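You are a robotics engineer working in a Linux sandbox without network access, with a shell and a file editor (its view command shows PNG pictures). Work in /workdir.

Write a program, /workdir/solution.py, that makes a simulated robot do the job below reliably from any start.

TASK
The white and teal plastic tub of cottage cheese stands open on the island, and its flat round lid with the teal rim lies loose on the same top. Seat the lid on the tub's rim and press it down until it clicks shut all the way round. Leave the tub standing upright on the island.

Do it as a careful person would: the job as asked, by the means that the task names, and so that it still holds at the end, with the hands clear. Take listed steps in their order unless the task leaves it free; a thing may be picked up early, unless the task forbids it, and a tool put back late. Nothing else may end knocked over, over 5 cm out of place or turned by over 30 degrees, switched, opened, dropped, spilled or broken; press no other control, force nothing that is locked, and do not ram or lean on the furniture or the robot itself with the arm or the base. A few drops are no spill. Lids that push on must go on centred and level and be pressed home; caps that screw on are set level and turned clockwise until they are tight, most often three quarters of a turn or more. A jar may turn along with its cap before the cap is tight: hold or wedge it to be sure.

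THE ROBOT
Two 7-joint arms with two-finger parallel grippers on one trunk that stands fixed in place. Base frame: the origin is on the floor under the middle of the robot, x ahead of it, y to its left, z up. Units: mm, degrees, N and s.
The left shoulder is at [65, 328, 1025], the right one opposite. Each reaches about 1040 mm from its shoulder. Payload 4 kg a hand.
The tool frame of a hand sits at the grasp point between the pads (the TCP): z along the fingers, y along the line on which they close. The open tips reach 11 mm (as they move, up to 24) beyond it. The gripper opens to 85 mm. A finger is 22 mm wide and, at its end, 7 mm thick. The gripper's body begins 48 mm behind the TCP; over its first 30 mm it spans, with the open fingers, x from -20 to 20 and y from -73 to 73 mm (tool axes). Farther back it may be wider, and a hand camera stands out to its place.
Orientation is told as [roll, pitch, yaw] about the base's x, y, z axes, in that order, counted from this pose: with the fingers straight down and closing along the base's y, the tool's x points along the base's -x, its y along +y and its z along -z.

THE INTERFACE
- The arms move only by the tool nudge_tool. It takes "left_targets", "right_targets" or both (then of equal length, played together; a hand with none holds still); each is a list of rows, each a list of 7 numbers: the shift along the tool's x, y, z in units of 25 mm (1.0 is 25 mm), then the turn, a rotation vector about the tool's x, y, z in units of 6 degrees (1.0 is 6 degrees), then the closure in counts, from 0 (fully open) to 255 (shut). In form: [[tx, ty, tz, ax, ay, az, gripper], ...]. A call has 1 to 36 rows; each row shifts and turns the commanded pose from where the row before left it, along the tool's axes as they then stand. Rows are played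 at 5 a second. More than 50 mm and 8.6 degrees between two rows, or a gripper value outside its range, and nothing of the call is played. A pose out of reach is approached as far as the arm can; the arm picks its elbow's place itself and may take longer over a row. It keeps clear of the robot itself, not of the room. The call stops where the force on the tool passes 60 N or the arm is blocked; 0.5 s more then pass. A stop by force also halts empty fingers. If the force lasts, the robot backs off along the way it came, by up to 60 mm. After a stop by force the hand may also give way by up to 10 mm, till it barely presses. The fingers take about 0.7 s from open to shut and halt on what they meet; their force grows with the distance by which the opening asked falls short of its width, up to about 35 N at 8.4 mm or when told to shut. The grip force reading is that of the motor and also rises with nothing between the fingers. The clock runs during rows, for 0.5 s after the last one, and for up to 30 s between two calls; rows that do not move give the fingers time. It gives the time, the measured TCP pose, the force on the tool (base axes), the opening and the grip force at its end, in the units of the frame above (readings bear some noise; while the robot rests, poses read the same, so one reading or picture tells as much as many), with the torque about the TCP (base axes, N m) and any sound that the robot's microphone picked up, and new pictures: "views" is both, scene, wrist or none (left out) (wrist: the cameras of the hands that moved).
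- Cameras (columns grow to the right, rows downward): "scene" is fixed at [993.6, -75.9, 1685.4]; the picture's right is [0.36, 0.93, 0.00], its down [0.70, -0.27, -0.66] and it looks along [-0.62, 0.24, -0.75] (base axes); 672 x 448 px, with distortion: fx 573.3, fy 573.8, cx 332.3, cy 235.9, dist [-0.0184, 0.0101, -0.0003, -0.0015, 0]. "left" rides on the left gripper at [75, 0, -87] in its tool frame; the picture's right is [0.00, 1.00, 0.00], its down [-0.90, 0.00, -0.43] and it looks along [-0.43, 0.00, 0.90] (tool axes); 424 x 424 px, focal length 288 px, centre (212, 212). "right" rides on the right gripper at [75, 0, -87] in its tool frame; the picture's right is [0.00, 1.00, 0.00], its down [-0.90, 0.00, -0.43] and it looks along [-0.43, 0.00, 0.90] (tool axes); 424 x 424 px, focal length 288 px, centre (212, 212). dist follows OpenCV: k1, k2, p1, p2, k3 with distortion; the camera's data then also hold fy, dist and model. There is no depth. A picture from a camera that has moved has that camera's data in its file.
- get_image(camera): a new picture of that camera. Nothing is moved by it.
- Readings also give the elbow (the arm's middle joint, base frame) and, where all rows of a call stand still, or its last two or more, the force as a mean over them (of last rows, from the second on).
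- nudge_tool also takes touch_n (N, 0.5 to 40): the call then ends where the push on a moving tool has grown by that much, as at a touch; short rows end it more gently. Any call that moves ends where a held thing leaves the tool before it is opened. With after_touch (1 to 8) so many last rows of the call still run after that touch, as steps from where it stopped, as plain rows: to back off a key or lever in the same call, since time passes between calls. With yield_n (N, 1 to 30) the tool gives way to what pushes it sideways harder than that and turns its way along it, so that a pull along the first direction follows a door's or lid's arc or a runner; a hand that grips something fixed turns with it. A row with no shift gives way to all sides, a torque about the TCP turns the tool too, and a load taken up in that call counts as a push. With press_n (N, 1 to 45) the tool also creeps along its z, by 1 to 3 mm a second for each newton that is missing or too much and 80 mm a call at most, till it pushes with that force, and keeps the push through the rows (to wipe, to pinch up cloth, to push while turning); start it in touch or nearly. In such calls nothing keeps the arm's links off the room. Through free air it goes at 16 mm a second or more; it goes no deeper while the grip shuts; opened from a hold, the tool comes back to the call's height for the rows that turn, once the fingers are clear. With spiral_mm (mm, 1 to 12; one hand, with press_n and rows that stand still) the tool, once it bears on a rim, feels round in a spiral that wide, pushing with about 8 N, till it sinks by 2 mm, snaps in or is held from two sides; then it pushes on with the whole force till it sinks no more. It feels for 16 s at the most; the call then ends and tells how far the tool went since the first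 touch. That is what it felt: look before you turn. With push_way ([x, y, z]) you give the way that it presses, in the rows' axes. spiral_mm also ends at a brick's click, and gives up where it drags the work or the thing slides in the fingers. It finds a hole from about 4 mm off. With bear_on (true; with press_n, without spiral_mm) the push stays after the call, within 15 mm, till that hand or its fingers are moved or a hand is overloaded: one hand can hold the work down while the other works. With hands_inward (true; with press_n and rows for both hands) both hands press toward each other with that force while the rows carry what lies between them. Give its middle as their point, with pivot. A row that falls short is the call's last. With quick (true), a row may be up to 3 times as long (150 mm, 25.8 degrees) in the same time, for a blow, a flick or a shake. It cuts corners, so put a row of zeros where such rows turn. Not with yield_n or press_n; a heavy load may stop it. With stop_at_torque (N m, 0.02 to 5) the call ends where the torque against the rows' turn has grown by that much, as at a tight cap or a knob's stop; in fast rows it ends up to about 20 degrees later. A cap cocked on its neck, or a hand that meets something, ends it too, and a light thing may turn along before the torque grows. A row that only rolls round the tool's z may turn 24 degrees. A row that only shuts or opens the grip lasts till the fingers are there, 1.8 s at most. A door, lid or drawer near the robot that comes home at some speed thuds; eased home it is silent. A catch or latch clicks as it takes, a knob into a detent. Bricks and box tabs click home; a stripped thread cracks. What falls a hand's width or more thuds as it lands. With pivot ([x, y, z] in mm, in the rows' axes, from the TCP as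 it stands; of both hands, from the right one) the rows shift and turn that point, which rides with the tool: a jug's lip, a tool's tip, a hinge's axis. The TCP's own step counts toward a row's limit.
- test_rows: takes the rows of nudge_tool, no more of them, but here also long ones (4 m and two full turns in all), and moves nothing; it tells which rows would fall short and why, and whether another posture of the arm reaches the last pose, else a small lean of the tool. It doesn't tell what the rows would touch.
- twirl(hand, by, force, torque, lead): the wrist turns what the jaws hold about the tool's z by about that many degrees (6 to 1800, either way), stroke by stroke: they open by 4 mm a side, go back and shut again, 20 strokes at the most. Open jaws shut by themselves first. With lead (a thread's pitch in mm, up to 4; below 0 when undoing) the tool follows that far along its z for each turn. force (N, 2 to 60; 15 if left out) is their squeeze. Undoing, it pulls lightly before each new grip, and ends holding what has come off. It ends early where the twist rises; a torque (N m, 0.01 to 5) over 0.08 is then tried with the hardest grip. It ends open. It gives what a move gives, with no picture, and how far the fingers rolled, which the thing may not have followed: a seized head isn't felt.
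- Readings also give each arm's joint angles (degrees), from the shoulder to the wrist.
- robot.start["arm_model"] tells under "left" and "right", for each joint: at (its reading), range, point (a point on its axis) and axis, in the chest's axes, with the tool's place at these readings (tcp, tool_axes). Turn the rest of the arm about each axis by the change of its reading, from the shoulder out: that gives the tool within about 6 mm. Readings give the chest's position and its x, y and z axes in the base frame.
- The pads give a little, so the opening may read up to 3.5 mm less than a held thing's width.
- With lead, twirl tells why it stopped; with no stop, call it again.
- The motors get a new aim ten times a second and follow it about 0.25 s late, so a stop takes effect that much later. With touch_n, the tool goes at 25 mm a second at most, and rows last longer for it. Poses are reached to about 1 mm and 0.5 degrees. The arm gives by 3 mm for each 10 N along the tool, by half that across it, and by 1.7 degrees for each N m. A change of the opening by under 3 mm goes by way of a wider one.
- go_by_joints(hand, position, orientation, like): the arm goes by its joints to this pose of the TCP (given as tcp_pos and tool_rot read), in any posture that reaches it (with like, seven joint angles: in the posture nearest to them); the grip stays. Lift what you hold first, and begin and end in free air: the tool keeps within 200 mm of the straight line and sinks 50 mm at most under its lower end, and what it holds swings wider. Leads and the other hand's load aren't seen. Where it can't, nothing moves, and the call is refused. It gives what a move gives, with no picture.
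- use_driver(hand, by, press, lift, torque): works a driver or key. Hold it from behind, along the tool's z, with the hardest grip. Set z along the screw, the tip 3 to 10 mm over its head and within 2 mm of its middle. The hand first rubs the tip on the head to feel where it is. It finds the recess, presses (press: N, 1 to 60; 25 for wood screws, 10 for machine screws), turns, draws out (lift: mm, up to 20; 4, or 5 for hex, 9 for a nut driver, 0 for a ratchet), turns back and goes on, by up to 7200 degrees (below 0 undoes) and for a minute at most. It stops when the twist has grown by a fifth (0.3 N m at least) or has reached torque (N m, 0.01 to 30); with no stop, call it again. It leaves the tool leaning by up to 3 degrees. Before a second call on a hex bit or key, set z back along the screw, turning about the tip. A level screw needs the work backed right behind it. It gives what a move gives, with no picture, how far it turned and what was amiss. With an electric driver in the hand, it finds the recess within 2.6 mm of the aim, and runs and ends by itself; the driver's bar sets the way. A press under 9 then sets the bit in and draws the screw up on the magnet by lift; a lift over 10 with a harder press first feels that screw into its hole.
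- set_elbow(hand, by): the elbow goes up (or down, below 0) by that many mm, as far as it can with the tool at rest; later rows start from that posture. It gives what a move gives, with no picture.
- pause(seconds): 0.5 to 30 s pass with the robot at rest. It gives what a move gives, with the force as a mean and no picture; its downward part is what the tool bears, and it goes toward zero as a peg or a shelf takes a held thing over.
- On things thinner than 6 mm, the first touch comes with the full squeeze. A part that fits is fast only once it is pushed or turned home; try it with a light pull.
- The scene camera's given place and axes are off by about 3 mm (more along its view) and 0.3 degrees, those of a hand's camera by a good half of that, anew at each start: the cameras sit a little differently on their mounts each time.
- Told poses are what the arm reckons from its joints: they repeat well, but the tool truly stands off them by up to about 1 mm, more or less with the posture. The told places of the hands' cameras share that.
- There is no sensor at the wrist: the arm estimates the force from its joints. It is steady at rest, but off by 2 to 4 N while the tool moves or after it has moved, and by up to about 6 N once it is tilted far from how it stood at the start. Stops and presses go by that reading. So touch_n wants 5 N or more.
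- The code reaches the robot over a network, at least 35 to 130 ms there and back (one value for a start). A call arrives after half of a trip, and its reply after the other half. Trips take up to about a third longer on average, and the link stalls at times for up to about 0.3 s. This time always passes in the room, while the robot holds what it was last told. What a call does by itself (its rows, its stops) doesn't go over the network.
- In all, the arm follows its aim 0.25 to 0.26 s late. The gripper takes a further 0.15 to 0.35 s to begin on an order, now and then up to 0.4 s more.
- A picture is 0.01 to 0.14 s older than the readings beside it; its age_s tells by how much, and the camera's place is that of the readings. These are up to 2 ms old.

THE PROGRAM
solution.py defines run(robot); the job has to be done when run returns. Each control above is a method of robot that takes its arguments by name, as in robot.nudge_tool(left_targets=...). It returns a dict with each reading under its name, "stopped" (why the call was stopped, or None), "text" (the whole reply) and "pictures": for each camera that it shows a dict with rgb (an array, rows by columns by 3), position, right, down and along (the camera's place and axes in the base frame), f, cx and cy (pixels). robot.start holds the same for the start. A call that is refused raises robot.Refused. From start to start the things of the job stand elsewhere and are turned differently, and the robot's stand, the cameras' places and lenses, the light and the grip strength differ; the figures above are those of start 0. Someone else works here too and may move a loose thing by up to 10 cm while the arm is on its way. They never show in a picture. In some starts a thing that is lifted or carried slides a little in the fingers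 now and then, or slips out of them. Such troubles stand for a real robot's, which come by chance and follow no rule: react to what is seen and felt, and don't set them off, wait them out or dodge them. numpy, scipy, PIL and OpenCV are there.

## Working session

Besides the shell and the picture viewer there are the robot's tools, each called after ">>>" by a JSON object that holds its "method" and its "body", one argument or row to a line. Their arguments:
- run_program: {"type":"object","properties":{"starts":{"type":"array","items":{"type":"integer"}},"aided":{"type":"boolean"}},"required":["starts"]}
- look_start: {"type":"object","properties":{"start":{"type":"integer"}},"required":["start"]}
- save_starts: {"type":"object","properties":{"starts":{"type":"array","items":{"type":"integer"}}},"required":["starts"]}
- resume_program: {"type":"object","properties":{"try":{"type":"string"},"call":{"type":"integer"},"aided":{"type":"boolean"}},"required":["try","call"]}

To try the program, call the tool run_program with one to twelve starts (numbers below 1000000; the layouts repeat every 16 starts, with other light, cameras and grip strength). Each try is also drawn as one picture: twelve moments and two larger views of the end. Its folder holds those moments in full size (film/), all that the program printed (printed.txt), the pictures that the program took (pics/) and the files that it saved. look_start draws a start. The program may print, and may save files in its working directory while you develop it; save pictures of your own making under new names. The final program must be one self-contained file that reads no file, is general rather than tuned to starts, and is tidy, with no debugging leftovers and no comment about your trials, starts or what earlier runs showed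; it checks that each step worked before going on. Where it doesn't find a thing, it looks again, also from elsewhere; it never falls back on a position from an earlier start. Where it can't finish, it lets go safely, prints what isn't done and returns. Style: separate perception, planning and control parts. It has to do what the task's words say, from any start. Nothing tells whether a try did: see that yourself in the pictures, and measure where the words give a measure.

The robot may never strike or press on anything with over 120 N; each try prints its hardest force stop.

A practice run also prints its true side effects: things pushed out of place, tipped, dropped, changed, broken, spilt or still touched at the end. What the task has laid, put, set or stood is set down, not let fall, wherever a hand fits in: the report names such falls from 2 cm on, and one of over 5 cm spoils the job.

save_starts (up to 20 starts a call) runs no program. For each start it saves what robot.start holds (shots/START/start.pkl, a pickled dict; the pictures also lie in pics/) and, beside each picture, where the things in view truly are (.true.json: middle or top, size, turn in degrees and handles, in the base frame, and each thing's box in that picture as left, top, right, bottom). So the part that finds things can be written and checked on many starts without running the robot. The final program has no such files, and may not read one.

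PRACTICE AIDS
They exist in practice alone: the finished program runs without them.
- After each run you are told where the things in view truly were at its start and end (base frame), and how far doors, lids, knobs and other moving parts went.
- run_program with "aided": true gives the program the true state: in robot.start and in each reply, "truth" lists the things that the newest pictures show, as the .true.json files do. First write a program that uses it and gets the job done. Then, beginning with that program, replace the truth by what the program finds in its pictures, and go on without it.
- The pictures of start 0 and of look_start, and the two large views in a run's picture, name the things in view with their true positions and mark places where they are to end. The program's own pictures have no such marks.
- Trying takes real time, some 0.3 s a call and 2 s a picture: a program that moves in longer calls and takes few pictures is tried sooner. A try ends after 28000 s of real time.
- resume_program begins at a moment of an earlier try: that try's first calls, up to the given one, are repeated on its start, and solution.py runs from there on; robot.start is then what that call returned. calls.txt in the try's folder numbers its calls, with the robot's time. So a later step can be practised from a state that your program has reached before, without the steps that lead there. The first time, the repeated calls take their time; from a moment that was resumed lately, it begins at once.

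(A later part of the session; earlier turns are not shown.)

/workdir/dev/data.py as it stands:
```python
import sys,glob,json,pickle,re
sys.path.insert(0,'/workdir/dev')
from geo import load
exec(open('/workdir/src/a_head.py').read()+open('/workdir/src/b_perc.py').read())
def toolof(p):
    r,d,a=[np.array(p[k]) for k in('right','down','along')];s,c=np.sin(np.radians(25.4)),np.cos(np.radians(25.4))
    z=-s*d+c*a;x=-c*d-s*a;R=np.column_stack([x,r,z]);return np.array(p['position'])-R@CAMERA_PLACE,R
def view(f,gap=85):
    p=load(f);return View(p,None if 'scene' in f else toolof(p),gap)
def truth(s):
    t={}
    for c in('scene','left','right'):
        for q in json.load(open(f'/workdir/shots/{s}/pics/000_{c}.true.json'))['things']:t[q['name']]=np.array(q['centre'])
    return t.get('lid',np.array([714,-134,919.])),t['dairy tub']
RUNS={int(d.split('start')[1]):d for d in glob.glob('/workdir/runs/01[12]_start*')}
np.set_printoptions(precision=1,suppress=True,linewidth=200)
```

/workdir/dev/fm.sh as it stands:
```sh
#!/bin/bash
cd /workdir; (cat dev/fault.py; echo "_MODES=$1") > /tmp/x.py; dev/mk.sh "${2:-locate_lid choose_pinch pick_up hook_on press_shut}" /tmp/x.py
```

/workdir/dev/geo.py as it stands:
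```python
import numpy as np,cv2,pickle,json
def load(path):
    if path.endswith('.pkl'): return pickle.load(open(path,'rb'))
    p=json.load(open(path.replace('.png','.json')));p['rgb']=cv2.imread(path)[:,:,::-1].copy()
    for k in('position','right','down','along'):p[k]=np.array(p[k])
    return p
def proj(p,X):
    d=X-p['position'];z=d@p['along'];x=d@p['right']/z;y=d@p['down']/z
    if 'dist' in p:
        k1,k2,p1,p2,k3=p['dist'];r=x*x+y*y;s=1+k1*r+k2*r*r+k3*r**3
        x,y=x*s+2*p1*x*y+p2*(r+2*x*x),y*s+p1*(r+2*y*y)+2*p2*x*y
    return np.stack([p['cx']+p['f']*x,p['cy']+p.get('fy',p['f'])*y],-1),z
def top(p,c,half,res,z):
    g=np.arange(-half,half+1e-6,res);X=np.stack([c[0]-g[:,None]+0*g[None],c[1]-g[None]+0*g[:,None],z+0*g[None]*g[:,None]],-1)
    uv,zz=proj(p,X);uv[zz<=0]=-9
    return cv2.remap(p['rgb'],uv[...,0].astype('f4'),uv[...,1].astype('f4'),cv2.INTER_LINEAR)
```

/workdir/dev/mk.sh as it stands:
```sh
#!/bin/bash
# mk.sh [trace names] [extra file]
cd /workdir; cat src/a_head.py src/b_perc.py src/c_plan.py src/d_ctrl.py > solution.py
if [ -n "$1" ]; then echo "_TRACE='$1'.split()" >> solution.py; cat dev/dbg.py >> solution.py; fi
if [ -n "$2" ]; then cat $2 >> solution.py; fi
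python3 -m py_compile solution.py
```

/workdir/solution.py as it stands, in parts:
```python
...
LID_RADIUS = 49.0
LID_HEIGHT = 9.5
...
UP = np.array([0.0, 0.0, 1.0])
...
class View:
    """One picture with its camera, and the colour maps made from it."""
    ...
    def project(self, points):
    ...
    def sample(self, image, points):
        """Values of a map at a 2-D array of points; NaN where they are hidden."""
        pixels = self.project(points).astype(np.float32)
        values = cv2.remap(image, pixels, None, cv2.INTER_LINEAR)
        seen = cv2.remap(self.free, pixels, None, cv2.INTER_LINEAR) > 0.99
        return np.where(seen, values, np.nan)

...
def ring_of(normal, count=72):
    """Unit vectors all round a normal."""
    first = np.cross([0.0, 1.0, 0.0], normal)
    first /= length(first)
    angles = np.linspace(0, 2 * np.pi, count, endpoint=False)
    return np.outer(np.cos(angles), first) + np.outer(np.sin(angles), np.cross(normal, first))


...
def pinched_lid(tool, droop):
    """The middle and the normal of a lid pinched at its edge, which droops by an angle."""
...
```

View /workdir/runs/069_start557427/film.png

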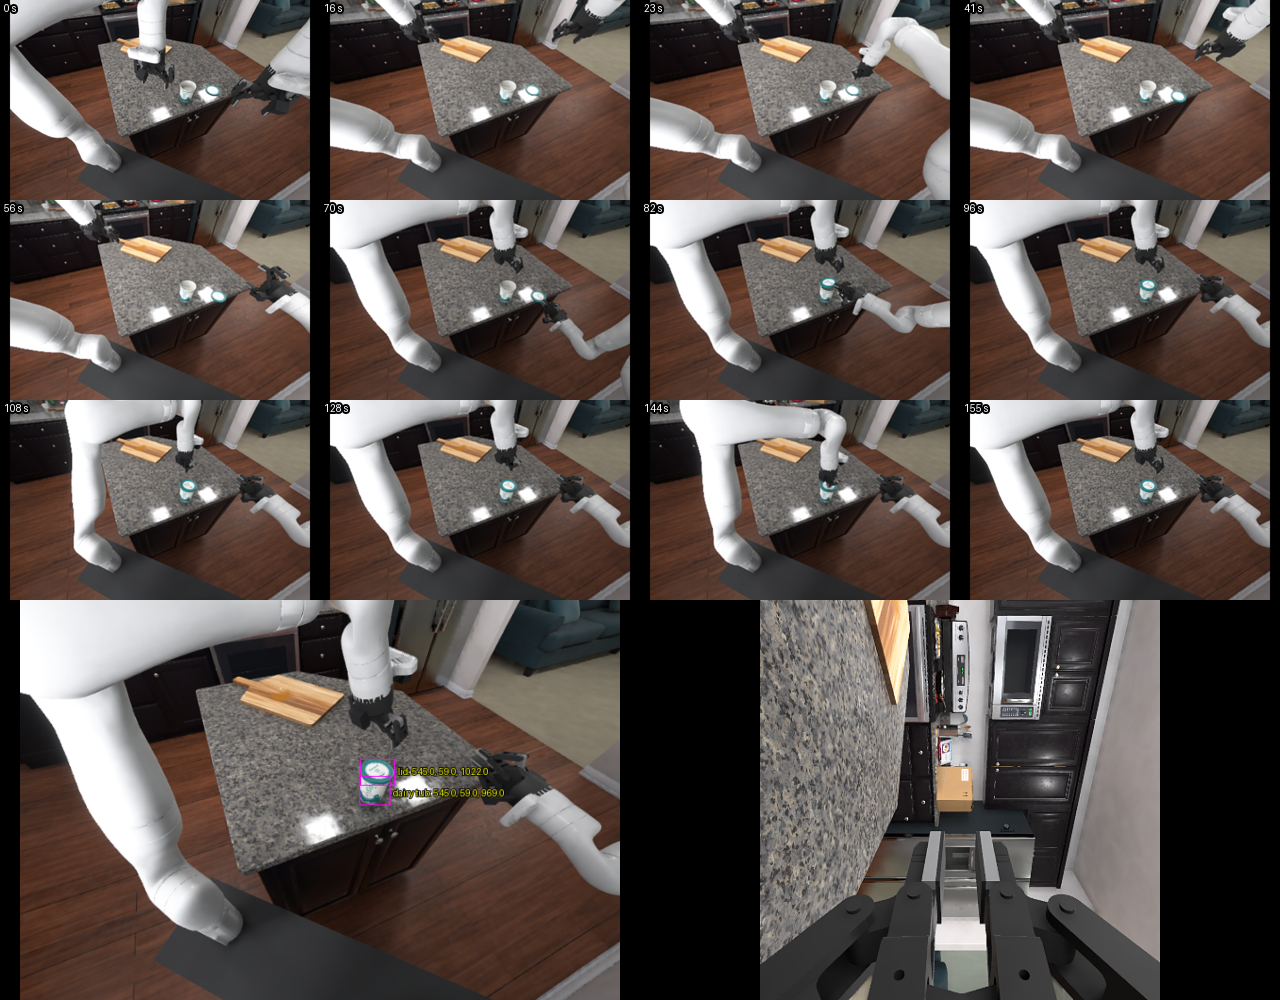

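```bash
cd /workdir; cp solution.py dev/solution_v5.py; dev/fm.sh "{0:'never 2',1:'flip',2:'never 4',3:'drop',4:'flip',5:'beside',6:'never 2',7:'lid',8:'never 2',9:'rim',10:'never 2',11:'over 12 0'}" "put_back"
```

```text
(no output)
```

>>> {"method": "run_program", "body": {
  "starts": [0,1,2,3,4,5,6,7,8,9,10,11],
  "aided": true
}}

```text
start 0: the program ran to its end; ended at 224 s after 139 calls; force stops 0; side effects: none; picture: runs/070_start0/film.png
truly, at the start (base frame, mm): dairy tub middle [709.0, 247.0, 969.0], turned 84.0 degrees; lid middle [643.0, -64.0, 919.0], turned -45.0 degrees
truly, at the end (base frame, mm): dairy tub middle [709.0, 248.0, 969.0], turned 84.0 degrees; lid middle [709.0, 248.0, 1022.0], turned -51.0 degrees
truly, parts that move: island cupboard right door turns from 0 (shut) to 95 (open) degrees: 0 at the start, 0 to 0 on the way, 0 at the end
MODE 0 never 2
Setback: injected.
Setback: injected.
114 put_back None tub[709, 247, 969]t0 lid[628, -136, 919]t0
   heard snap 188.6 {'press_n': 24.0}
The lid is shut all round and the tub stands on the island.

start 1: the program ran to its end; ended at 229 s after 144 calls; force stops 0; side effects: none; picture: runs/070_start1/film.png
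truly, at the start (base frame, mm): dairy tub middle [498.0, 258.0, 969.0], turned -131.0 degrees; lid middle [679.0, -99.0, 919.0], turned -45.0 degrees
truly, at the end (base frame, mm): dairy tub middle [498.0, 257.0, 969.0], turned -131.0 degrees; lid middle [498.0, 257.0, 1022.0], turned -47.0 degrees
truly, parts that move: island cupboard right door turns from 0 (shut) to 95 (open) degrees: 0 at the start, 0 to 0 on the way, 0 at the end
MODE 1 flip
   INJECT drop tub[498, 258, 969]t0 lid[695, -89, 919]t180
Setback: the lid has slipped out of the fingers.
   heard snap 194.3 {'press_n': 24.0}
The lid is shut all round and the tub stands on the island.

start 2: the program ran to its end; ended at 324 s after 205 calls; force stops 0; side effects: none; picture: runs/070_start2/film.png
truly, at the start (base frame, mm): dairy tub middle [479.0, 175.0, 969.0], turned 15.0 degrees; lid middle [643.0, -63.0, 919.0], turned -45.0 degrees
truly, at the end (base frame, mm): dairy tub middle [478.0, 170.0, 969.0], turned 14.0 degrees; lid middle [478.0, 170.0, 1022.0], turned -16.0 degrees
truly, parts that move: island cupboard right door turns from 0 (shut) to 95 (open) degrees: 0 at the start, 0 to 0 on the way, 0 at the end
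MODE 2 never 4
Setback: injected.
Setback: injected.
111 put_back None tub[479, 175, 969]t0 lid[629, -135, 919]t0
Setback: injected.
Setback: injected.
181 put_back None tub[479, 175, 969]t0 lid[632, -132, 919]t0
   heard snap 288.3 {'press_n': 24.0}
The lid is shut all round and the tub stands on the island.

start 3: the program ran to its end; ended at 230 s after 139 calls; force stops 0; side effects: none; picture: runs/070_start3/film.png
truly, at the start (base frame, mm): dairy tub middle [545.0, 59.0, 969.0], turned -99.0 degrees; lid middle [679.0, -99.0, 919.0], turned -45.0 degrees
truly, at the end (base frame, mm): dairy tub middle [545.0, 59.0, 969.0], turned -99.0 degrees; lid middle [545.0, 59.0, 1022.0], turned 163.0 degrees
truly, parts that move: island cupboard right door turns from 0 (shut) to 95 (open) degrees: 0 at the start, 0 to 0 on the way, 0 at the end
MODE 3 drop
   heard thud 86.8 {}
   INJECT drop tub[545, 59, 969]t0 lid[654, -119, 919]t180
Setback: the lid has slipped out of the fingers.
   heard snap 195.5 {'press_n': 24.0}
The lid is shut all round and the tub stands on the island.

start 4: the program ran to its end; ended at 256 s after 157 calls; force stops 0; side effects: none; picture: runs/070_start4/film.png
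truly, at the start (base frame, mm): dairy tub middle [774.0, 223.0, 969.0], turned -83.0 degrees; lid middle [679.0, -169.0, 919.0], turned -45.0 degrees
truly, at the end (base frame, mm): dairy tub middle [775.0, 223.0, 969.0], turned -83.0 degrees; lid middle [775.0, 223.0, 1022.0], turned -57.0 degrees; large paddle board middle [1008.0, 556.0, 922.0], turned -99.0 degrees
truly, parts that move: island cupboard right door turns from 0 (shut) to 95 (open) degrees: 0 at the start, 0 to 0 on the way, 0 at the end
MODE 4 flip
   INJECT drop tub[774, 223, 969]t0 lid[675, -159, 919]t180
Setback: the lid has slipped out of the fingers.
   heard snap 221.2 {'press_n': 24.0}
The lid is shut all round and the tub stands on the island.

start 5: the program ran to its end; ended at 399 s after 222 calls; force stops 0; side effects: yoghurt tub/cap on the floor; picture: runs/070_start5/film.png
truly, at the start (base frame, mm): dairy tub middle [637.0, 131.0, 969.0], turned -118.0 degrees; lid middle [714.0, -134.0, 919.0], turned -45.0 degrees
truly, at the end (base frame, mm): dairy tub middle [637.0, 131.0, 969.0], turned -118.0 degrees
truly, parts that move: island cupboard right door turns from 0 (shut) to 95 (open) degrees: 0 at the start, 0 to 0 on the way, 0 at the end
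MODE 5 beside
   heard thud 75.0 {}
   INJECT drop tub[637, 131, 969]t0 lid[690, 30, 1068]t12
Setback: the lid has slipped out of the fingers.
Setback: the lid is nowhere to be seen.
Setback: the lid is nowhere to be seen.
Setback: the lid is nowhere to be seen.
Setback: the lid is nowhere to be seen.
Setback: the lid is nowhere to be seen.
Setback: the lid is nowhere to be seen.
Setback: the lid is nowhere to be seen.
Not done: the lid is not shut on the tub.

start 6: the program ran to its end; ended at 261 s after 172 calls; force stops 0; side effects: none; picture: runs/070_start6/film.png
truly, at the start (base frame, mm): dairy tub middle [544.0, 95.0, 969.0], turned -35.0 degrees; lid middle [679.0, -170.0, 919.0], turned -45.0 degrees
truly, at the end (base frame, mm): dairy tub middle [544.0, 93.0, 969.0], turned -34.0 degrees; lid middle [544.0, 93.0, 1022.0], turned -29.0 degrees
truly, parts that move: island cupboard right door turns from 0 (shut) to 95 (open) degrees: 0 at the start, 0 to 0 on the way, 0 at the end
MODE 6 never 2
Setback: injected.
Setback: injected.
93 put_back None tub[544, 95, 969]t0 lid[641, -208, 919]t0
   >> TUB MOVED [545.0, 95.0, 969.0] [541.  90. 969.] 193.7
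   heard snap 226.6 {'press_n': 24.0}
The lid is shut all round and the tub stands on the island.

start 7: the program ran to its end; ended at 196 s after 118 calls; force stops 0; side effects: none; picture: runs/070_start7/film.png
truly, at the start (base frame, mm): dairy tub middle [737.0, 262.0, 969.0], turned -162.0 degrees
truly, at the end (base frame, mm): dairy tub middle [737.0, 262.0, 969.0], turned -162.0 degrees; lid middle [737.0, 262.0, 1022.0], turned -48.0 degrees
truly, parts that move: island cupboard right door turns from 0 (shut) to 95 (open) degrees: 0 at the start, 0 to 0 on the way, 0 at the end
MODE 7 lid
   INJECT lid
Setback: the lid is no longer at the edge.
   heard snap 160.8 {'press_n': 24.0}
The lid is shut all round and the tub stands on the island.

start 8: the program ran to its end; ended at 276 s after 162 calls; force stops 0; side effects: none; picture: runs/070_start8/film.png
truly, at the start (base frame, mm): dairy tub middle [701.0, -67.0, 969.0], turned 176.0 degrees; lid middle [410.0, 50.0, 919.0], turned -90.0 degrees
truly, at the end (base frame, mm): dairy tub middle [701.0, -67.0, 969.0], turned 176.0 degrees; lid middle [701.0, -67.0, 1022.0], turned -139.0 degrees
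MODE 8 never 2
Setback: injected.
Setback: injected.
163 put_back None tub[701, -67, 969]t0 lid[456, -233, 919]t0
   heard snap 241.7 {'press_n': 24.0}
The lid is shut all round and the tub stands on the island.

start 9: the program ran to its end; ended at 155 s after 104 calls; force stops 0; side effects: none; picture: runs/070_start9/film.png
truly, at the start (base frame, mm): dairy tub middle [778.0, -21.0, 969.0], turned 123.0 degrees; lid middle [679.0, -99.0, 919.0], turned -45.0 degrees
truly, at the end (base frame, mm): dairy tub middle [778.0, -21.0, 969.0], turned 123.0 degrees; lid middle [778.0, -21.0, 1022.0], turned -66.0 degrees
truly, parts that move: island cupboard right door turns from 0 (shut) to 95 (open) degrees: 0 at the start, 0 to 0 on the way, 0 at the end
MODE 9 rim
   INJECT rim
   heard snap 118.9 {'press_n': 24.0}
The lid is shut all round and the tub stands on the island.

start 10: the program ran to its end; ended at 237 s after 149 calls; force stops 0; side effects: none; picture: runs/070_start10/film.png
truly, at the start (base frame, mm): dairy tub middle [452.0, 398.0, 969.0], turned -171.0 degrees; lid middle [679.0, -99.0, 919.0], turned -45.0 degrees
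truly, at the end (base frame, mm): dairy tub middle [452.0, 398.0, 969.0], turned -171.0 degrees; lid middle [452.0, 398.0, 1022.0], turned -27.0 degrees
truly, parts that move: island cupboard right door turns from 0 (shut) to 95 (open) degrees: 0 at the start, 0 to 0 on the way, 0 at the end
MODE 10 never 2
Setback: injected.
Setback: injected.
112 put_back None tub[452, 398, 969]t0 lid[636, -144, 919]t0
   heard snap 203.1 {'press_n': 24.0}
The lid is shut all round and the tub stands on the island.

start 11: the program ran to its end; ended at 176 s after 108 calls; force stops 0; side effects: none; picture: runs/070_start11/film.png
truly, at the start (base frame, mm): dairy tub middle [593.0, 104.0, 969.0], turned -79.0 degrees; lid middle [643.0, -134.0, 919.0], turned -45.0 degrees
truly, at the end (base frame, mm): dairy tub middle [594.0, 104.0, 969.0], turned -79.0 degrees; lid middle [594.0, 104.0, 1022.0], turned -30.0 degrees
truly, parts that move: island cupboard right door turns from 0 (shut) to 95 (open) degrees: 0 at the start, 0 to 0 on the way, 0 at the end
MODE 11 over 12 0
   INJECT drop tub[594, 104, 969]t0 lid[594, 104, 1023]t0
Setback: the lid has slipped out of the fingers.
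   heard snap 140.9 {'press_n': 24.0}
The lid is shut all round and the tub stands on the island.
```

```bash
cd /workdir; dev/mk.sh; md5sum solution.py dev/solution_v5.py; python3 - <<'EOF'
import random,glob
used={int(d.split('start')[-1]) for d in glob.glob('runs/*_start*')}
random.seed(101)
L=[l for _ in range(3) for l in random.sample(range(16),16)]
S=[random.randrange(100,62000)*16+l for l in L]
assert not used&set(S) and len(set(S))==len(S)
for i in range(0,48,12): print(S[i:i+12],[s%16 for s in S[i:i+12]])
EOF
```

```text
d5232b2ac49ad0ba62cade89f0f7c238  solution.py
d5232b2ac49ad0ba62cade89f0f7c238  dev/solution_v5.py
[8438, 915790, 488248, 228821, 562679, 100896, 363901, 835843, 24537, 390514, 740427, 378673] [6, 14, 8, 5, 7, 0, 13, 3, 9, 2, 11, 1]
[11503, 276388, 593434, 860780, 162422, 37858, 454353, 191223, 292840, 70533, 802291, 159692] [15, 4, 10, 12, 6, 2, 1, 7, 8, 5, 3, 12]
[425930, 719741, 765259, 869945, 382004, 941552, 685678, 598319, 499822, 176004, 524259, 886433] [10, 13, 11, 9, 4, 0, 14, 15, 14, 4, 3, 1]
[920058, 536825, 328005, 912031, 913846, 191559, 726253, 557948, 718267, 917040, 7832, 89746] [10, 9, 5, 15, 6, 7, 13, 12, 11, 0, 8, 2]
```

>>> {"method": "run_program", "body": {
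  "starts": [8438,915790,488248,228821,562679,100896,363901,835843,24537,390514,740427,378673],
  "aided": false
}}

```text
start 8438: the program ran to its end; ended at 173 s after 107 calls; force stops 0; side effects: none; picture: runs/071_start8438/film.png
truly, at the start (base frame, mm): dairy tub middle [544.0, 95.0, 969.0], turned -35.0 degrees; lid middle [679.0, -170.0, 919.0], turned -45.0 degrees
truly, at the end (base frame, mm): dairy tub middle [545.0, 95.0, 969.0], turned -35.0 degrees; lid middle [545.0, 95.0, 1022.0], turned -25.0 degrees
truly, parts that move: island cupboard right door turns from 0 (shut) to 95 (open) degrees: 0 at the start, 0 to 0 on the way, 0 at the end
The lid is shut all round and the tub stands on the island.

start 915790: the program ran to its end; ended at 162 s after 94 calls; force stops 0; side effects: none; picture: runs/071_start915790/film.png
truly, at the start (base frame, mm): dairy tub middle [804.0, 260.0, 969.0], turned -49.0 degrees; lid middle [643.0, -63.0, 919.0], turned -45.0 degrees
truly, at the end (base frame, mm): dairy tub middle [804.0, 260.0, 969.0], turned -49.0 degrees; lid middle [804.0, 260.0, 1022.0], turned -53.0 degrees
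truly, parts that move: island cupboard right door turns from 0 (shut) to 95 (open) degrees: 0 at the start, 0 to 0 on the way, 0 at the end
The lid is shut all round and the tub stands on the island.

start 488248: the program ran to its end; ended at 333 s after 186 calls; force stops 0; side effects: none; picture: runs/071_start488248/film.png
truly, at the start (base frame, mm): dairy tub middle [701.0, -67.0, 969.0], turned 176.0 degrees; lid middle [410.0, 50.0, 919.0], turned -90.0 degrees
truly, at the end (base frame, mm): dairy tub middle [701.0, -67.0, 969.0], turned 176.0 degrees; lid middle [701.0, -67.0, 1022.0], turned 37.0 degrees
Setback: the lid has slipped out of the fingers.
The lid is shut all round and the tub stands on the island.

start 228821: the program ran to its end; ended at 174 s after 110 calls; force stops 0; side effects: none; picture: runs/071_start228821/film.png
truly, at the start (base frame, mm): dairy tub middle [637.0, 131.0, 969.0], turned -118.0 degrees; lid middle [714.0, -134.0, 919.0], turned -45.0 degrees
truly, at the end (base frame, mm): dairy tub middle [638.0, 131.0, 969.0], turned -118.0 degrees; lid middle [638.0, 131.0, 1022.0], turned -54.0 degrees
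truly, parts that move: island cupboard right door turns from 0 (shut) to 95 (open) degrees: 0 at the start, 0 to 0 on the way, 0 at the end
The lid is shut all round and the tub stands on the island.

start 562679: the program ran to its end; ended at 172 s after 107 calls; force stops 0; side effects: none; picture: runs/071_start562679/film.png
truly, at the start (base frame, mm): dairy tub middle [737.0, 262.0, 969.0], turned -162.0 degrees; lid middle [714.0, -134.0, 919.0], turned -45.0 degrees
truly, at the end (base frame, mm): dairy tub middle [737.0, 262.0, 969.0], turned -162.0 degrees; lid middle [737.0, 262.0, 1022.0], turned -49.0 degrees
truly, parts that move: island cupboard right door turns from 0 (shut) to 95 (open) degrees: 0 at the start, 0 to 0 on the way, 0 at the end
The lid is shut all round and the tub stands on the island.

start 100896: the program ran to its end; ended at 147 s after 94 calls; force stops 0; side effects: none; picture: runs/071_start100896/film.png
truly, at the start (base frame, mm): dairy tub middle [708.0, 248.0, 969.0], turned 84.0 degrees; lid middle [643.0, -63.0, 919.0], turned -45.0 degrees
truly, at the end (base frame, mm): dairy tub middle [709.0, 248.0, 969.0], turned 84.0 degrees; lid middle [709.0, 248.0, 1022.0], turned -50.0 degrees
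truly, parts that move: island cupboard right door turns from 0 (shut) to 95 (open) degrees: 0 at the start, 0 to 0 on the way, 0 at the end
The lid is shut all round and the tub stands on the island.

start 363901: the program ran to its end; ended at 155 s after 94 calls; force stops 0; side effects: none; picture: runs/071_start363901/film.png
truly, at the start (base frame, mm): dairy tub middle [691.0, 120.0, 969.0], turned -14.0 degrees; lid middle [644.0, -134.0, 919.0], turned -45.0 degrees
truly, at the end (base frame, mm): dairy tub middle [691.0, 120.0, 969.0], turned -14.0 degrees; lid middle [691.0, 120.0, 1022.0], turned -55.0 degrees
truly, parts that move: island cupboard right door turns from 0 (shut) to 95 (open) degrees: 0 at the start, 0 to 0 on the way, 0 at the end
The lid is shut all round and the tub stands on the island.

start 835843: the program ran to its end; ended at 162 s after 107 calls; force stops 0; side effects: none; picture: runs/071_start835843/film.png
truly, at the start (base frame, mm): dairy tub middle [545.0, 59.0, 969.0], turned -99.0 degrees; lid middle [679.0, -99.0, 919.0], turned -45.0 degrees
truly, at the end (base frame, mm): dairy tub middle [545.0, 58.0, 969.0], turned -100.0 degrees; lid middle [545.0, 58.0, 1022.0], turned -27.0 degrees
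truly, parts that move: island cupboard right door turns from 0 (shut) to 95 (open) degrees: 0 at the start, 0 to 0 on the way, 0 at the end
The lid is shut all round and the tub stands on the island.

start 24537: the program ran to its end; ended at 160 s after 100 calls; force stops 0; side effects: none; picture: runs/071_start24537/film.png
truly, at the start (base frame, mm): dairy tub middle [778.0, -21.0, 969.0], turned 123.0 degrees; lid middle [679.0, -99.0, 919.0], turned -45.0 degrees
truly, at the end (base frame, mm): dairy tub middle [778.0, -21.0, 969.0], turned 123.0 degrees; lid middle [778.0, -21.0, 1022.0], turned -64.0 degrees
truly, parts that move: island cupboard right door turns from 0 (shut) to 95 (open) degrees: 0 at the start, 0 to 0 on the way, 0 at the end
The lid is shut all round and the tub stands on the island.

start 390514: the program ran to its end; ended at 168 s after 106 calls; force stops 0; side effects: none; picture: runs/071_start390514/film.png
truly, at the start (base frame, mm): dairy tub middle [479.0, 175.0, 969.0], turned 15.0 degrees; lid middle [643.0, -63.0, 919.0], turned -45.0 degrees
truly, at the end (base frame, mm): dairy tub middle [478.0, 172.0, 969.0], turned 15.0 degrees; lid middle [478.0, 172.0, 1022.0], turned -22.0 degrees
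truly, parts that move: island cupboard right door turns from 0 (shut) to 95 (open) degrees: 0 at the start, 0 to 0 on the way, 0 at the end
The lid is shut all round and the tub stands on the island.

start 740427: the program ran to its end; ended at 159 s after 99 calls; force stops 0; side effects: none; picture: runs/071_start740427/film.png
truly, at the start (base frame, mm): dairy tub middle [593.0, 104.0, 969.0], turned -79.0 degrees; lid middle [644.0, -134.0, 919.0], turned -45.0 degrees
truly, at the end (base frame, mm): dairy tub middle [593.0, 104.0, 969.0], turned -79.0 degrees; lid middle [593.0, 104.0, 1022.0], turned -38.0 degrees
truly, parts that move: island cupboard right door turns from 0 (shut) to 95 (open) degrees: 0 at the start, 0 to 0 on the way, 0 at the end
The lid is shut all round and the tub stands on the island.

start 378673: the program ran to its end; ended at 132 s after 89 calls; force stops 0; side effects: none; picture: runs/071_start378673/film.png
truly, at the start (base frame, mm): dairy tub middle [498.0, 257.0, 969.0], turned -131.0 degrees; lid middle [679.0, -99.0, 919.0], turned -45.0 degrees
truly, at the end (base frame, mm): dairy tub middle [498.0, 258.0, 969.0], turned -131.0 degrees; lid middle [498.0, 258.0, 1022.0], turned -35.0 degrees
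truly, parts that move: island cupboard right door turns from 0 (shut) to 95 (open) degrees: 0 at the start, 0 to 0 on the way, 0 at the end
Setback: go_by_joints was refused: it found no way there; nothing moved.
The lid is shut all round and the tub stands on the island.
```

>>> {"method": "run_program", "body": {
  "starts": [11503,276388,593434,860780,162422,37858,454353,191223,292840,70533,802291,159692],
  "aided": false
}}

```text
start 11503: the program ran to its end; ended at 155 s after 95 calls; force stops 0; side effects: none; picture: runs/072_start11503/film.png
truly, at the start (base frame, mm): dairy tub middle [769.0, 249.0, 969.0], turned 175.0 degrees; lid middle [714.0, -134.0, 919.0], turned -45.0 degrees
truly, at the end (base frame, mm): dairy tub middle [770.0, 249.0, 969.0], turned 175.0 degrees; lid middle [770.0, 249.0, 1022.0], turned -52.0 degrees
truly, parts that move: island cupboard right door turns from 0 (shut) to 95 (open) degrees: 0 at the start, 0 to 0 on the way, 0 at the end
The lid is shut all round and the tub stands on the island.

start 276388: the program ran to its end; ended at 151 s after 97 calls; force stops 0; side effects: none; picture: runs/072_start276388/film.png
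truly, at the start (base frame, mm): dairy tub middle [774.0, 223.0, 969.0], turned -83.0 degrees; lid middle [679.0, -169.0, 919.0], turned -45.0 degrees
truly, at the end (base frame, mm): dairy tub middle [774.0, 223.0, 969.0], turned -83.0 degrees; lid middle [774.0, 223.0, 1022.0], turned -52.0 degrees; large paddle board middle [1008.0, 556.0, 922.0], turned -99.0 degrees
truly, parts that move: island cupboard right door turns from 0 (shut) to 95 (open) degrees: 0 at the start, 0 to 0 on the way, 0 at the end
The lid is shut all round and the tub stands on the island.

start 593434: the program ran to its end; ended at 174 s after 108 calls; force stops 0; side effects: none; picture: runs/072_start593434/film.png
truly, at the start (base frame, mm): dairy tub middle [452.0, 398.0, 969.0], turned -171.0 degrees; lid middle [679.0, -99.0, 919.0], turned -45.0 degrees
truly, at the end (base frame, mm): dairy tub middle [452.0, 398.0, 969.0], turned -171.0 degrees; lid middle [452.0, 398.0, 1022.0], turned -27.0 degrees
truly, parts that move: island cupboard right door turns from 0 (shut) to 95 (open) degrees: 0 at the start, 0 to 0 on the way, 0 at the end
The lid is shut all round and the tub stands on the island.

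start 860780: the program ran to its end; ended at 167 s after 105 calls; force stops 0; side effects: none; picture: runs/072_start860780/film.png
truly, at the start (base frame, mm): dairy tub middle [696.0, 302.0, 969.0], turned 74.0 degrees; lid middle [643.0, -63.0, 919.0], turned -45.0 degrees
truly, at the end (base frame, mm): dairy tub middle [696.0, 302.0, 969.0], turned 75.0 degrees; lid middle [696.0, 302.0, 1022.0], turned -49.0 degrees
truly, parts that move: island cupboard right door turns from 0 (shut) to 95 (open) degrees: 0 at the start, 0 to 0 on the way, 0 at the end
The lid is shut all round and the tub stands on the island.

start 162422: the program ran to its end; ended at 171 s after 104 calls; force stops 0; side effects: none; picture: runs/072_start162422/film.png
truly, at the start (base frame, mm): dairy tub middle [544.0, 95.0, 969.0], turned -35.0 degrees
truly, at the end (base frame, mm): dairy tub middle [545.0, 93.0, 969.0], turned -35.0 degrees; lid middle [545.0, 93.0, 1022.0], turned -28.0 degrees
truly, parts that move: island cupboard right door turns from 0 (shut) to 95 (open) degrees: 0 at the start, 0 to 0 on the way, 0 at the end
The lid is shut all round and the tub stands on the island.

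start 37858: the program ran to its end; ended at 166 s after 106 calls; force stops 0; side effects: none; picture: runs/072_start37858/film.png
truly, at the start (base frame, mm): dairy tub middle [479.0, 175.0, 969.0], turned 15.0 degrees; lid middle [643.0, -63.0, 919.0], turned -45.0 degrees
truly, at the end (base frame, mm): dairy tub middle [478.0, 174.0, 969.0], turned 15.0 degrees; lid middle [478.0, 174.0, 1022.0], turned -19.0 degrees
truly, parts that move: island cupboard right door turns from 0 (shut) to 95 (open) degrees: 0 at the start, 0 to 0 on the way, 0 at the end
The lid is shut all round and the tub stands on the island.

start 454353: the program ran to its end; ended at 141 s after 86 calls; force stops 0; side effects: none; picture: runs/072_start454353/film.png
truly, at the start (base frame, mm): dairy tub middle [498.0, 257.0, 969.0], turned -131.0 degrees; lid middle [679.0, -99.0, 919.0], turned -45.0 degrees
truly, at the end (base frame, mm): dairy tub middle [498.0, 257.0, 969.0], turned -131.0 degrees; lid middle [498.0, 257.0, 1022.0], turned -38.0 degrees
truly, parts that move: island cupboard right door turns from 0 (shut) to 95 (open) degrees: 0 at the start, 0 to 0 on the way, 0 at the end
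The lid is shut all round and the tub stands on the island.

start 191223: the program ran to its end; ended at 166 s after 121 calls; force stops 0; side effects: none; picture: runs/072_start191223/film.png
truly, at the start (base frame, mm): dairy tub middle [737.0, 262.0, 969.0], turned -162.0 degrees; lid middle [714.0, -134.0, 919.0], turned -45.0 degrees
truly, at the end (base frame, mm): dairy tub middle [737.0, 262.0, 969.0], turned -162.0 degrees; lid middle [737.0, 262.0, 1022.0], turned -50.0 degrees
truly, parts that move: island cupboard right door turns from 0 (shut) to 95 (open) degrees: 0 at the start, 0 to 0 on the way, 0 at the end
Setback: the lid keeps shifting in the fingers.
The lid is shut all round and the tub stands on the island.

start 292840: the program ran to its end; ended at 321 s after 185 calls; force stops 0; side effects: none; picture: runs/072_start292840/film.png
truly, at the start (base frame, mm): dairy tub middle [701.0, -67.0, 969.0], turned 176.0 degrees; lid middle [410.0, 50.0, 919.0], turned -90.0 degrees
truly, at the end (base frame, mm): dairy tub middle [701.0, -67.0, 969.0], turned 176.0 degrees; lid middle [701.0, -67.0, 1022.0], turned 42.0 degrees
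Setback: the right hand did not get there (stopped in row 7 (right hand): the held thing left the tool; the commanded pose is now the measured one).
The lid is shut all round and the tub stands on the island.

start 70533: the program ran to its end; ended at 172 s after 111 calls; force stops 0; side effects: none; picture: runs/072_start70533/film.png
truly, at the start (base frame, mm): dairy tub middle [637.0, 131.0, 969.0], turned -118.0 degrees; lid middle [714.0, -134.0, 919.0], turned -45.0 degrees
truly, at the end (base frame, mm): dairy tub middle [637.0, 131.0, 969.0], turned -118.0 degrees; lid middle [637.0, 131.0, 1022.0], turned -53.0 degrees
truly, parts that move: island cupboard right door turns from 0 (shut) to 95 (open) degrees: 0 at the start, 0 to 0 on the way, 0 at the end
The lid is shut all round and the tub stands on the island.

start 802291: the program ran to its end; ended at 129 s after 85 calls; force stops 0; side effects: none; picture: runs/072_start802291/film.png
truly, at the start (base frame, mm): dairy tub middle [545.0, 59.0, 969.0], turned -99.0 degrees; lid middle [679.0, -99.0, 919.0], turned -45.0 degrees
truly, at the end (base frame, mm): dairy tub middle [546.0, 59.0, 969.0], turned -99.0 degrees; lid middle [546.0, 59.0, 1022.0], turned -25.0 degrees
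truly, parts that move: island cupboard right door turns from 0 (shut) to 95 (open) degrees: 0 at the start, 0 to 0 on the way, 0 at the end
The lid is shut all round and the tub stands on the island.

start 159692: the program ran to its end; ended at 170 s after 107 calls; force stops 0; side effects: none; picture: runs/072_start159692/film.png
truly, at the start (base frame, mm): dairy tub middle [696.0, 301.0, 969.0], turned 74.0 degrees; lid middle [643.0, -64.0, 919.0], turned -45.0 degrees
truly, at the end (base frame, mm): dairy tub middle [696.0, 301.0, 969.0], turned 74.0 degrees; lid middle [696.0, 301.0, 1022.0], turned -47.0 degrees
truly, parts that move: island cupboard right door turns from 0 (shut) to 95 (open) degrees: 0 at the start, 0 to 0 on the way, 0 at the end
The lid is shut all round and the tub stands on the island.
```

```bash
cd /workdir; md5sum solution.py; cat > dev/t24.py <<'EOF'
from data import *
def fit(view,tool,R):
    evidence=(np.clip(view.teal/0.11,0,2)-1)*view.free;best=(None,None,1000.)
    for droop in range(-24,50):
        middle,normal=pinched_lid(tool,droop);ring=middle+LID_RADIUS*ring_of(normal,36)
        for offset in range(-R,R+1):
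            rims=[ring+offset*UP+side*LID_HEIGHT/2*normal for side in(-1,1)]
            hull=cv2.convexHull(np.rint(view.project(np.vstack(rims))).astype(np.int32))
            s=evidence[cv2.fillConvexPoly(np.zeros(evidence.shape,np.uint8),hull,1)>0].sum()
            if s>best[2]: best=(droop,offset,int(s))
    return best
for d in sys.argv[1:]:
    print(d)
    for f in sorted(glob.glob(f'/workdir/runs/{d}/pics/*.png')):
        if 'scene' in f: continue
        p=load(f);t=toolof(p)
        if abs(t[1][2,1])>0.5:
            v=View(p,t,9.5);print('  ',f[-13:],t[0],'pitch %.0f'%np.degrees(-np.arcsin(t[1][2,2])),int(np.sign(t[1][2,1])),fit(v,t,6),fit(v,t,4))
EOF
cd dev; python3 t24.py 072_start191223 071_start488248 072_start292840; cd ..; for d in 071_start378673 071_start488248 072_start292840; do echo $d; head -85 runs/$d/calls.txt | awk '{printf "%s:%s:%s ", $1,$2,substr($4,1,3)}'; echo; done
```

```text
d5232b2ac49ad0ba62cade89f0f7c238  solution.py
072_start191223
   036_right.png [ 609.2 -244.7 1009.1] pitch 0 1 (None, None, 1000.0) (None, None, 1000.0)
   044_right.png [ 707.2 -145.7 1084.8] pitch -0 1 (19, -1, 5514) (19, -1, 5514)
   049_right.png [ 701.7  112.9 1080.5] pitch -9 1 (19, 0, 5086) (19, 0, 5086)
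   051_right.png [ 699.7  228.3 1073.1] pitch -8 1 (19, 0, 2603) (19, 0, 2603)
   055_right.png [ 701.4  228.5 1052.1] pitch -8 1 (8, -2, 2420) (8, -2, 2420)
   057_right.png [ 701.1  228.6 1090.6] pitch -8 1 (19, 0, 2447) (19, 0, 2447)
   059_right.png [ 699.6  228.8 1073.2] pitch -8 1 (19, 0, 2565) (19, 0, 2565)
   064_right.png [ 701.   227.7 1051.2] pitch -8 1 (8, -2, 2464) (8, -2, 2464)
   066_right.png [ 701.5  227.7 1090.8] pitch -8 1 (19, 0, 2448) (19, 0, 2448)
   068_right.png [ 700.   228.3 1074.1] pitch -8 1 (19, 0, 2507) (19, 0, 2507)
   075_right.png [ 701.1  228.7 1051.9] pitch -8 1 (7, -2, 2439) (7, -2, 2439)
   077_right.png [ 701.3  228.4 1090.7] pitch -8 1 (19, 0, 2505) (19, 0, 2505)
   080_right.png [ 699.9  229.  1074.3] pitch -8 1 (19, 0, 2520) (19, 0, 2520)
   085_right.png [ 701.6  228.6 1051.5] pitch -8 1 (7, -2, 2449) (7, -2, 2449)
   089_right.png [ 700.9  227.9 1090.7] pitch -8 1 (19, 0, 2601) (19, 0, 2601)
   093_right.png [ 808.2  191.3 1081. ] pitch -8 1 (17, 0, 3395) (17, 0, 3395)
   096_right.png [ 698.9  229.  1074.7] pitch -6 1 (17, 0, 2868) (17, 0, 2868)
   099_right.png [ 701.3  227.9 1051.9] pitch -6 1 (17, 0, 2900) (17, 0, 2900)
071_start488248
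   081_right.png [ 425.9 -329.  1008.3] pitch 0 1 (None, None, 1000.0) (None, None, 1000.0)
   094_right.png [ 446.6 -246.7 1108.8] pitch 0 1 (None, None, 1000.0) (None, None, 1000.0)
   140_right.png [ 458.4 -329.9 1008.5] pitch 0 1 (None, None, 1000.0) (None, None, 1000.0)
   149_right.png [ 494.9 -194.7 1083.2] pitch 0 -1 (2, -1, 2261) (2, -1, 2261)
   153_right.png [ 585.5 -186.6 1078.4] pitch 10 -1 (3, 0, 2427) (3, 0, 2427)
   156_right.png [ 654.9  -94.4 1074.5] pitch 9 -1 (1, -1, 2543) (1, -1, 2543)
   162_right.png [ 656.8  -97.2 1053.6] pitch 9 -1 (1, -1, 2450) (1, -1, 2450)
072_start292840
   081_right.png [ 429.6 -326.5 1007.8] pitch 0 1 (None, None, 1000.0) (None, None, 1000.0)
   089_right.png [ 465.  -190.4 1082.9] pitch -0 1 (20, -2, 4762) (20, -2, 4762)
   096_right.png [ 514.8 -225.3 1108.4] pitch -6 1 (None, None, 1000.0) (None, None, 1000.0)
   142_right.png [ 495.2 -324.9 1008.2] pitch -0 1 (None, None, 1000.0) (None, None, 1000.0)
   151_right.png [ 530.6 -189.5 1083.5] pitch 0 -1 (2, 1, 2502) (2, 1, 2502)
   155_right.png [ 589.7 -184.  1078.9] pitch 9 -1 (1, 1, 2619) (1, 1, 2619)
   158_right.png [ 658.1  -91.9 1075.4] pitch 10 -1 (2, 1, 2644) (2, 1, 2644)
   164_right.png [ 656.2  -96.8 1053.3] pitch 10 -1 (2, 1, 2469) (2, 1, 2469)
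071_start378673
1:0.1:get 2:0.1:get 3:1.1:nud 4:1.2:get 5:1.3:get 6:9.0:go_ 7:16.9:go_ 8:16.9:get 9:18.7:nud 10:18.8:get 11:18.9:get 12:20.3:nud 13:20.3:get 14:22.9:nud 15:24.0:nud 16:25.1:nud 17:25.2:get 18:29.2:nud 19:31.4:nud 20:34.3:nud 21:35.9:nud 22:37.0:nud 23:39.8:nud 24:39.8:get 25:41.0:nud 26:48.8:go_ 27:51.4:nud 28:52.9:nud 29:54.7:nud 30:54.7:get 31:54.8:get 32:56.4:nud 33:57.9:nud 34:60.1:nud 35:61.2:nud 36:63.2:nud 37:64.5:nud 38:64.6:get 39:67.6:nud 40:68.3:nud 41:68.4:get 42:68.4:get 43:70.8:nud 44:70.8:get 45:71.0:get 46:73.0:nud 47:73.7:nud 48:74.5:nud 49:75.2:nud 50:75.3:get 51:75.5:get 52:77.1:nud 53:77.1:get 54:79.1:nud 55:83.0:nud 56:84.2:nud 57:85.1:nud 58:89.1:nud 59:89.9:nud 60:89.9:get 61:92.9:nud 62:94.5:nud 63:94.5:get 64:95.5:nud 65:97.6:nud 66:99.4:nud 67:100.7:nud 68:103.4:nud 69:103.5:get 70:106.2:nud 71:107.8:nud 72:107.8:get 73:109.0:nud 74:111.2:nud 75:112.5:nud 76:113.9:nud 77:116.0:nud 78:117.3:nud 79:118.7:nud 80:120.8:nud 81:122.2:nud 82:123.5:nud 83:125.7:nud 84:127.0:nud 85:127.8:nud 
071_start488248
1:0.1:get 2:0.2:get 3:7.9:go_ 4:15.9:go_ 5:16.0:get 6:17.9:nud 7:18.0:get 8:18.2:get 9:22.1:nud 10:26.4:nud 11:26.6:get 12:30.4:nud 13:31.4:nud 14:32.6:nud 15:32.8:get 16:36.6:nud 17:38.8:nud 18:44.0:nud 19:45.7:nud 20:46.9:nud 21:49.7:nud 22:49.9:get 23:52.9:nud 24:54.2:nud 25:55.5:nud 26:55.6:get 27:59.3:nud 28:61.6:nud 29:66.0:nud 30:67.7:nud 31:68.9:nud 32:71.5:nud 33:71.6:get 34:74.5:nud 35:75.8:nud 36:77.0:nud 37:77.1:get 38:80.9:nud 39:83.2:nud 40:86.8:nud 41:88.4:nud 42:89.7:nud 43:92.4:nud 44:92.5:get 45:95.4:nud 46:96.9:nud 47:98.2:nud 48:98.3:get 49:101.9:nud 50:104.1:nud 51:105.7:nud 52:107.4:nud 53:108.9:nud 54:111.5:nud 55:111.6:get 56:112.9:nud 57:122.6:go_ 58:125.2:nud 59:126.9:nud 60:130.7:nud 61:130.8:get 62:131.0:get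 63:132.6:nud 64:134.2:nud 65:136.5:nud 66:137.7:nud 67:139.7:nud 68:141.2:nud 69:142.2:nud 70:144.4:nud 71:146.2:nud 72:147.1:nud 73:147.2:get 74:147.3:get 75:147.5:get 76:151.6:nud 77:152.6:nud 78:163.4:go_ 79:166.0:nud 80:166.1:get 81:168.0:nud 82:168.2:get 83:168.3:get 84:169.8:nud 85:169.9:get 
072_start292840
1:0.0:get 2:0.1:get 3:7.5:go_ 4:15.4:go_ 5:15.4:get 6:17.2:nud 7:17.2:get 8:17.3:get 9:21.3:nud 10:25.0:nud 11:25.0:get 12:27.6:nud 13:29.3:nud 14:30.4:nud 15:30.4:get 16:34.4:nud 17:36.5:nud 18:41.6:nud 19:43.9:nud 20:45.1:nud 21:47.8:nud 22:47.9:get 23:50.6:nud 24:51.8:nud 25:52.9:nud 26:53.0:get 27:56.7:nud 28:58.8:nud 29:63.1:nud 30:64.7:nud 31:65.8:nud 32:68.6:nud 33:68.6:get 34:71.2:nud 35:73.1:nud 36:74.2:nud 37:74.3:get 38:78.0:nud 39:80.2:nud 40:83.7:nud 41:85.4:nud 42:86.8:nud 43:89.5:nud 44:89.6:get 45:92.4:nud 46:93.7:nud 47:94.8:nud 48:94.8:get 49:98.4:nud 50:100.6:nud 51:102.1:nud 52:103.8:nud 53:105.0:nud 54:107.8:nud 55:107.8:get 56:109.0:nud 57:118.7:go_ 58:121.2:nud 59:122.8:nud 60:126.5:nud 61:126.6:get 62:126.6:get 63:128.2:nud 64:130.0:nud 65:132.1:nud 66:133.3:nud 67:135.3:nud 68:136.6:nud 69:136.7:get 70:138.6:nud 71:139.7:nud 72:142.1:nud 73:144.0:nud 74:145.5:nud 75:145.5:get 76:145.6:get 77:149.2:nud 78:150.1:nud 79:159.4:go_ 80:161.8:nud 81:161.8:get 82:163.6:nud 83:163.6:get 84:163.7:get 85:165.0:nud 
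```

```bash
cd /workdir; cat > dev/t25.py <<'EOF'
from data import *
ims=[];ev=[]
for n in sys.argv[2:]:
    p=load(f'/workdir/runs/{sys.argv[1]}/pics/{n}_right.png');t=toolof(p);v=View(p,t,9.5);im=p['rgb'].copy()
    for droop,c in((19,(255,0,0)),(8,(255,255,0))):
        m,nn=pinched_lid(t,droop);ring=m+LID_RADIUS*ring_of(nn,36)
        h=cv2.convexHull(np.rint(v.project(np.vstack([ring+s*LID_HEIGHT/2*nn for s in(-1,1)]))).astype(np.int32));cv2.polylines(im,[h],True,c,1)
    e=((np.clip(v.teal/0.11,0,2)-1)*v.free*127+128).astype(np.uint8)
    ims.append(np.vstack([im[110:330,100:290],np.dstack([e]*3)[110:330,100:290]]))
cv2.imwrite('/workdir/dev/v.png',cv2.resize(np.hstack(ims),None,fx=1.7,fy=1.7)[:,:,::-1])
EOF
cd dev; python3 t25.py 072_start191223 049 051 055 099
```

```text
(no output)
```

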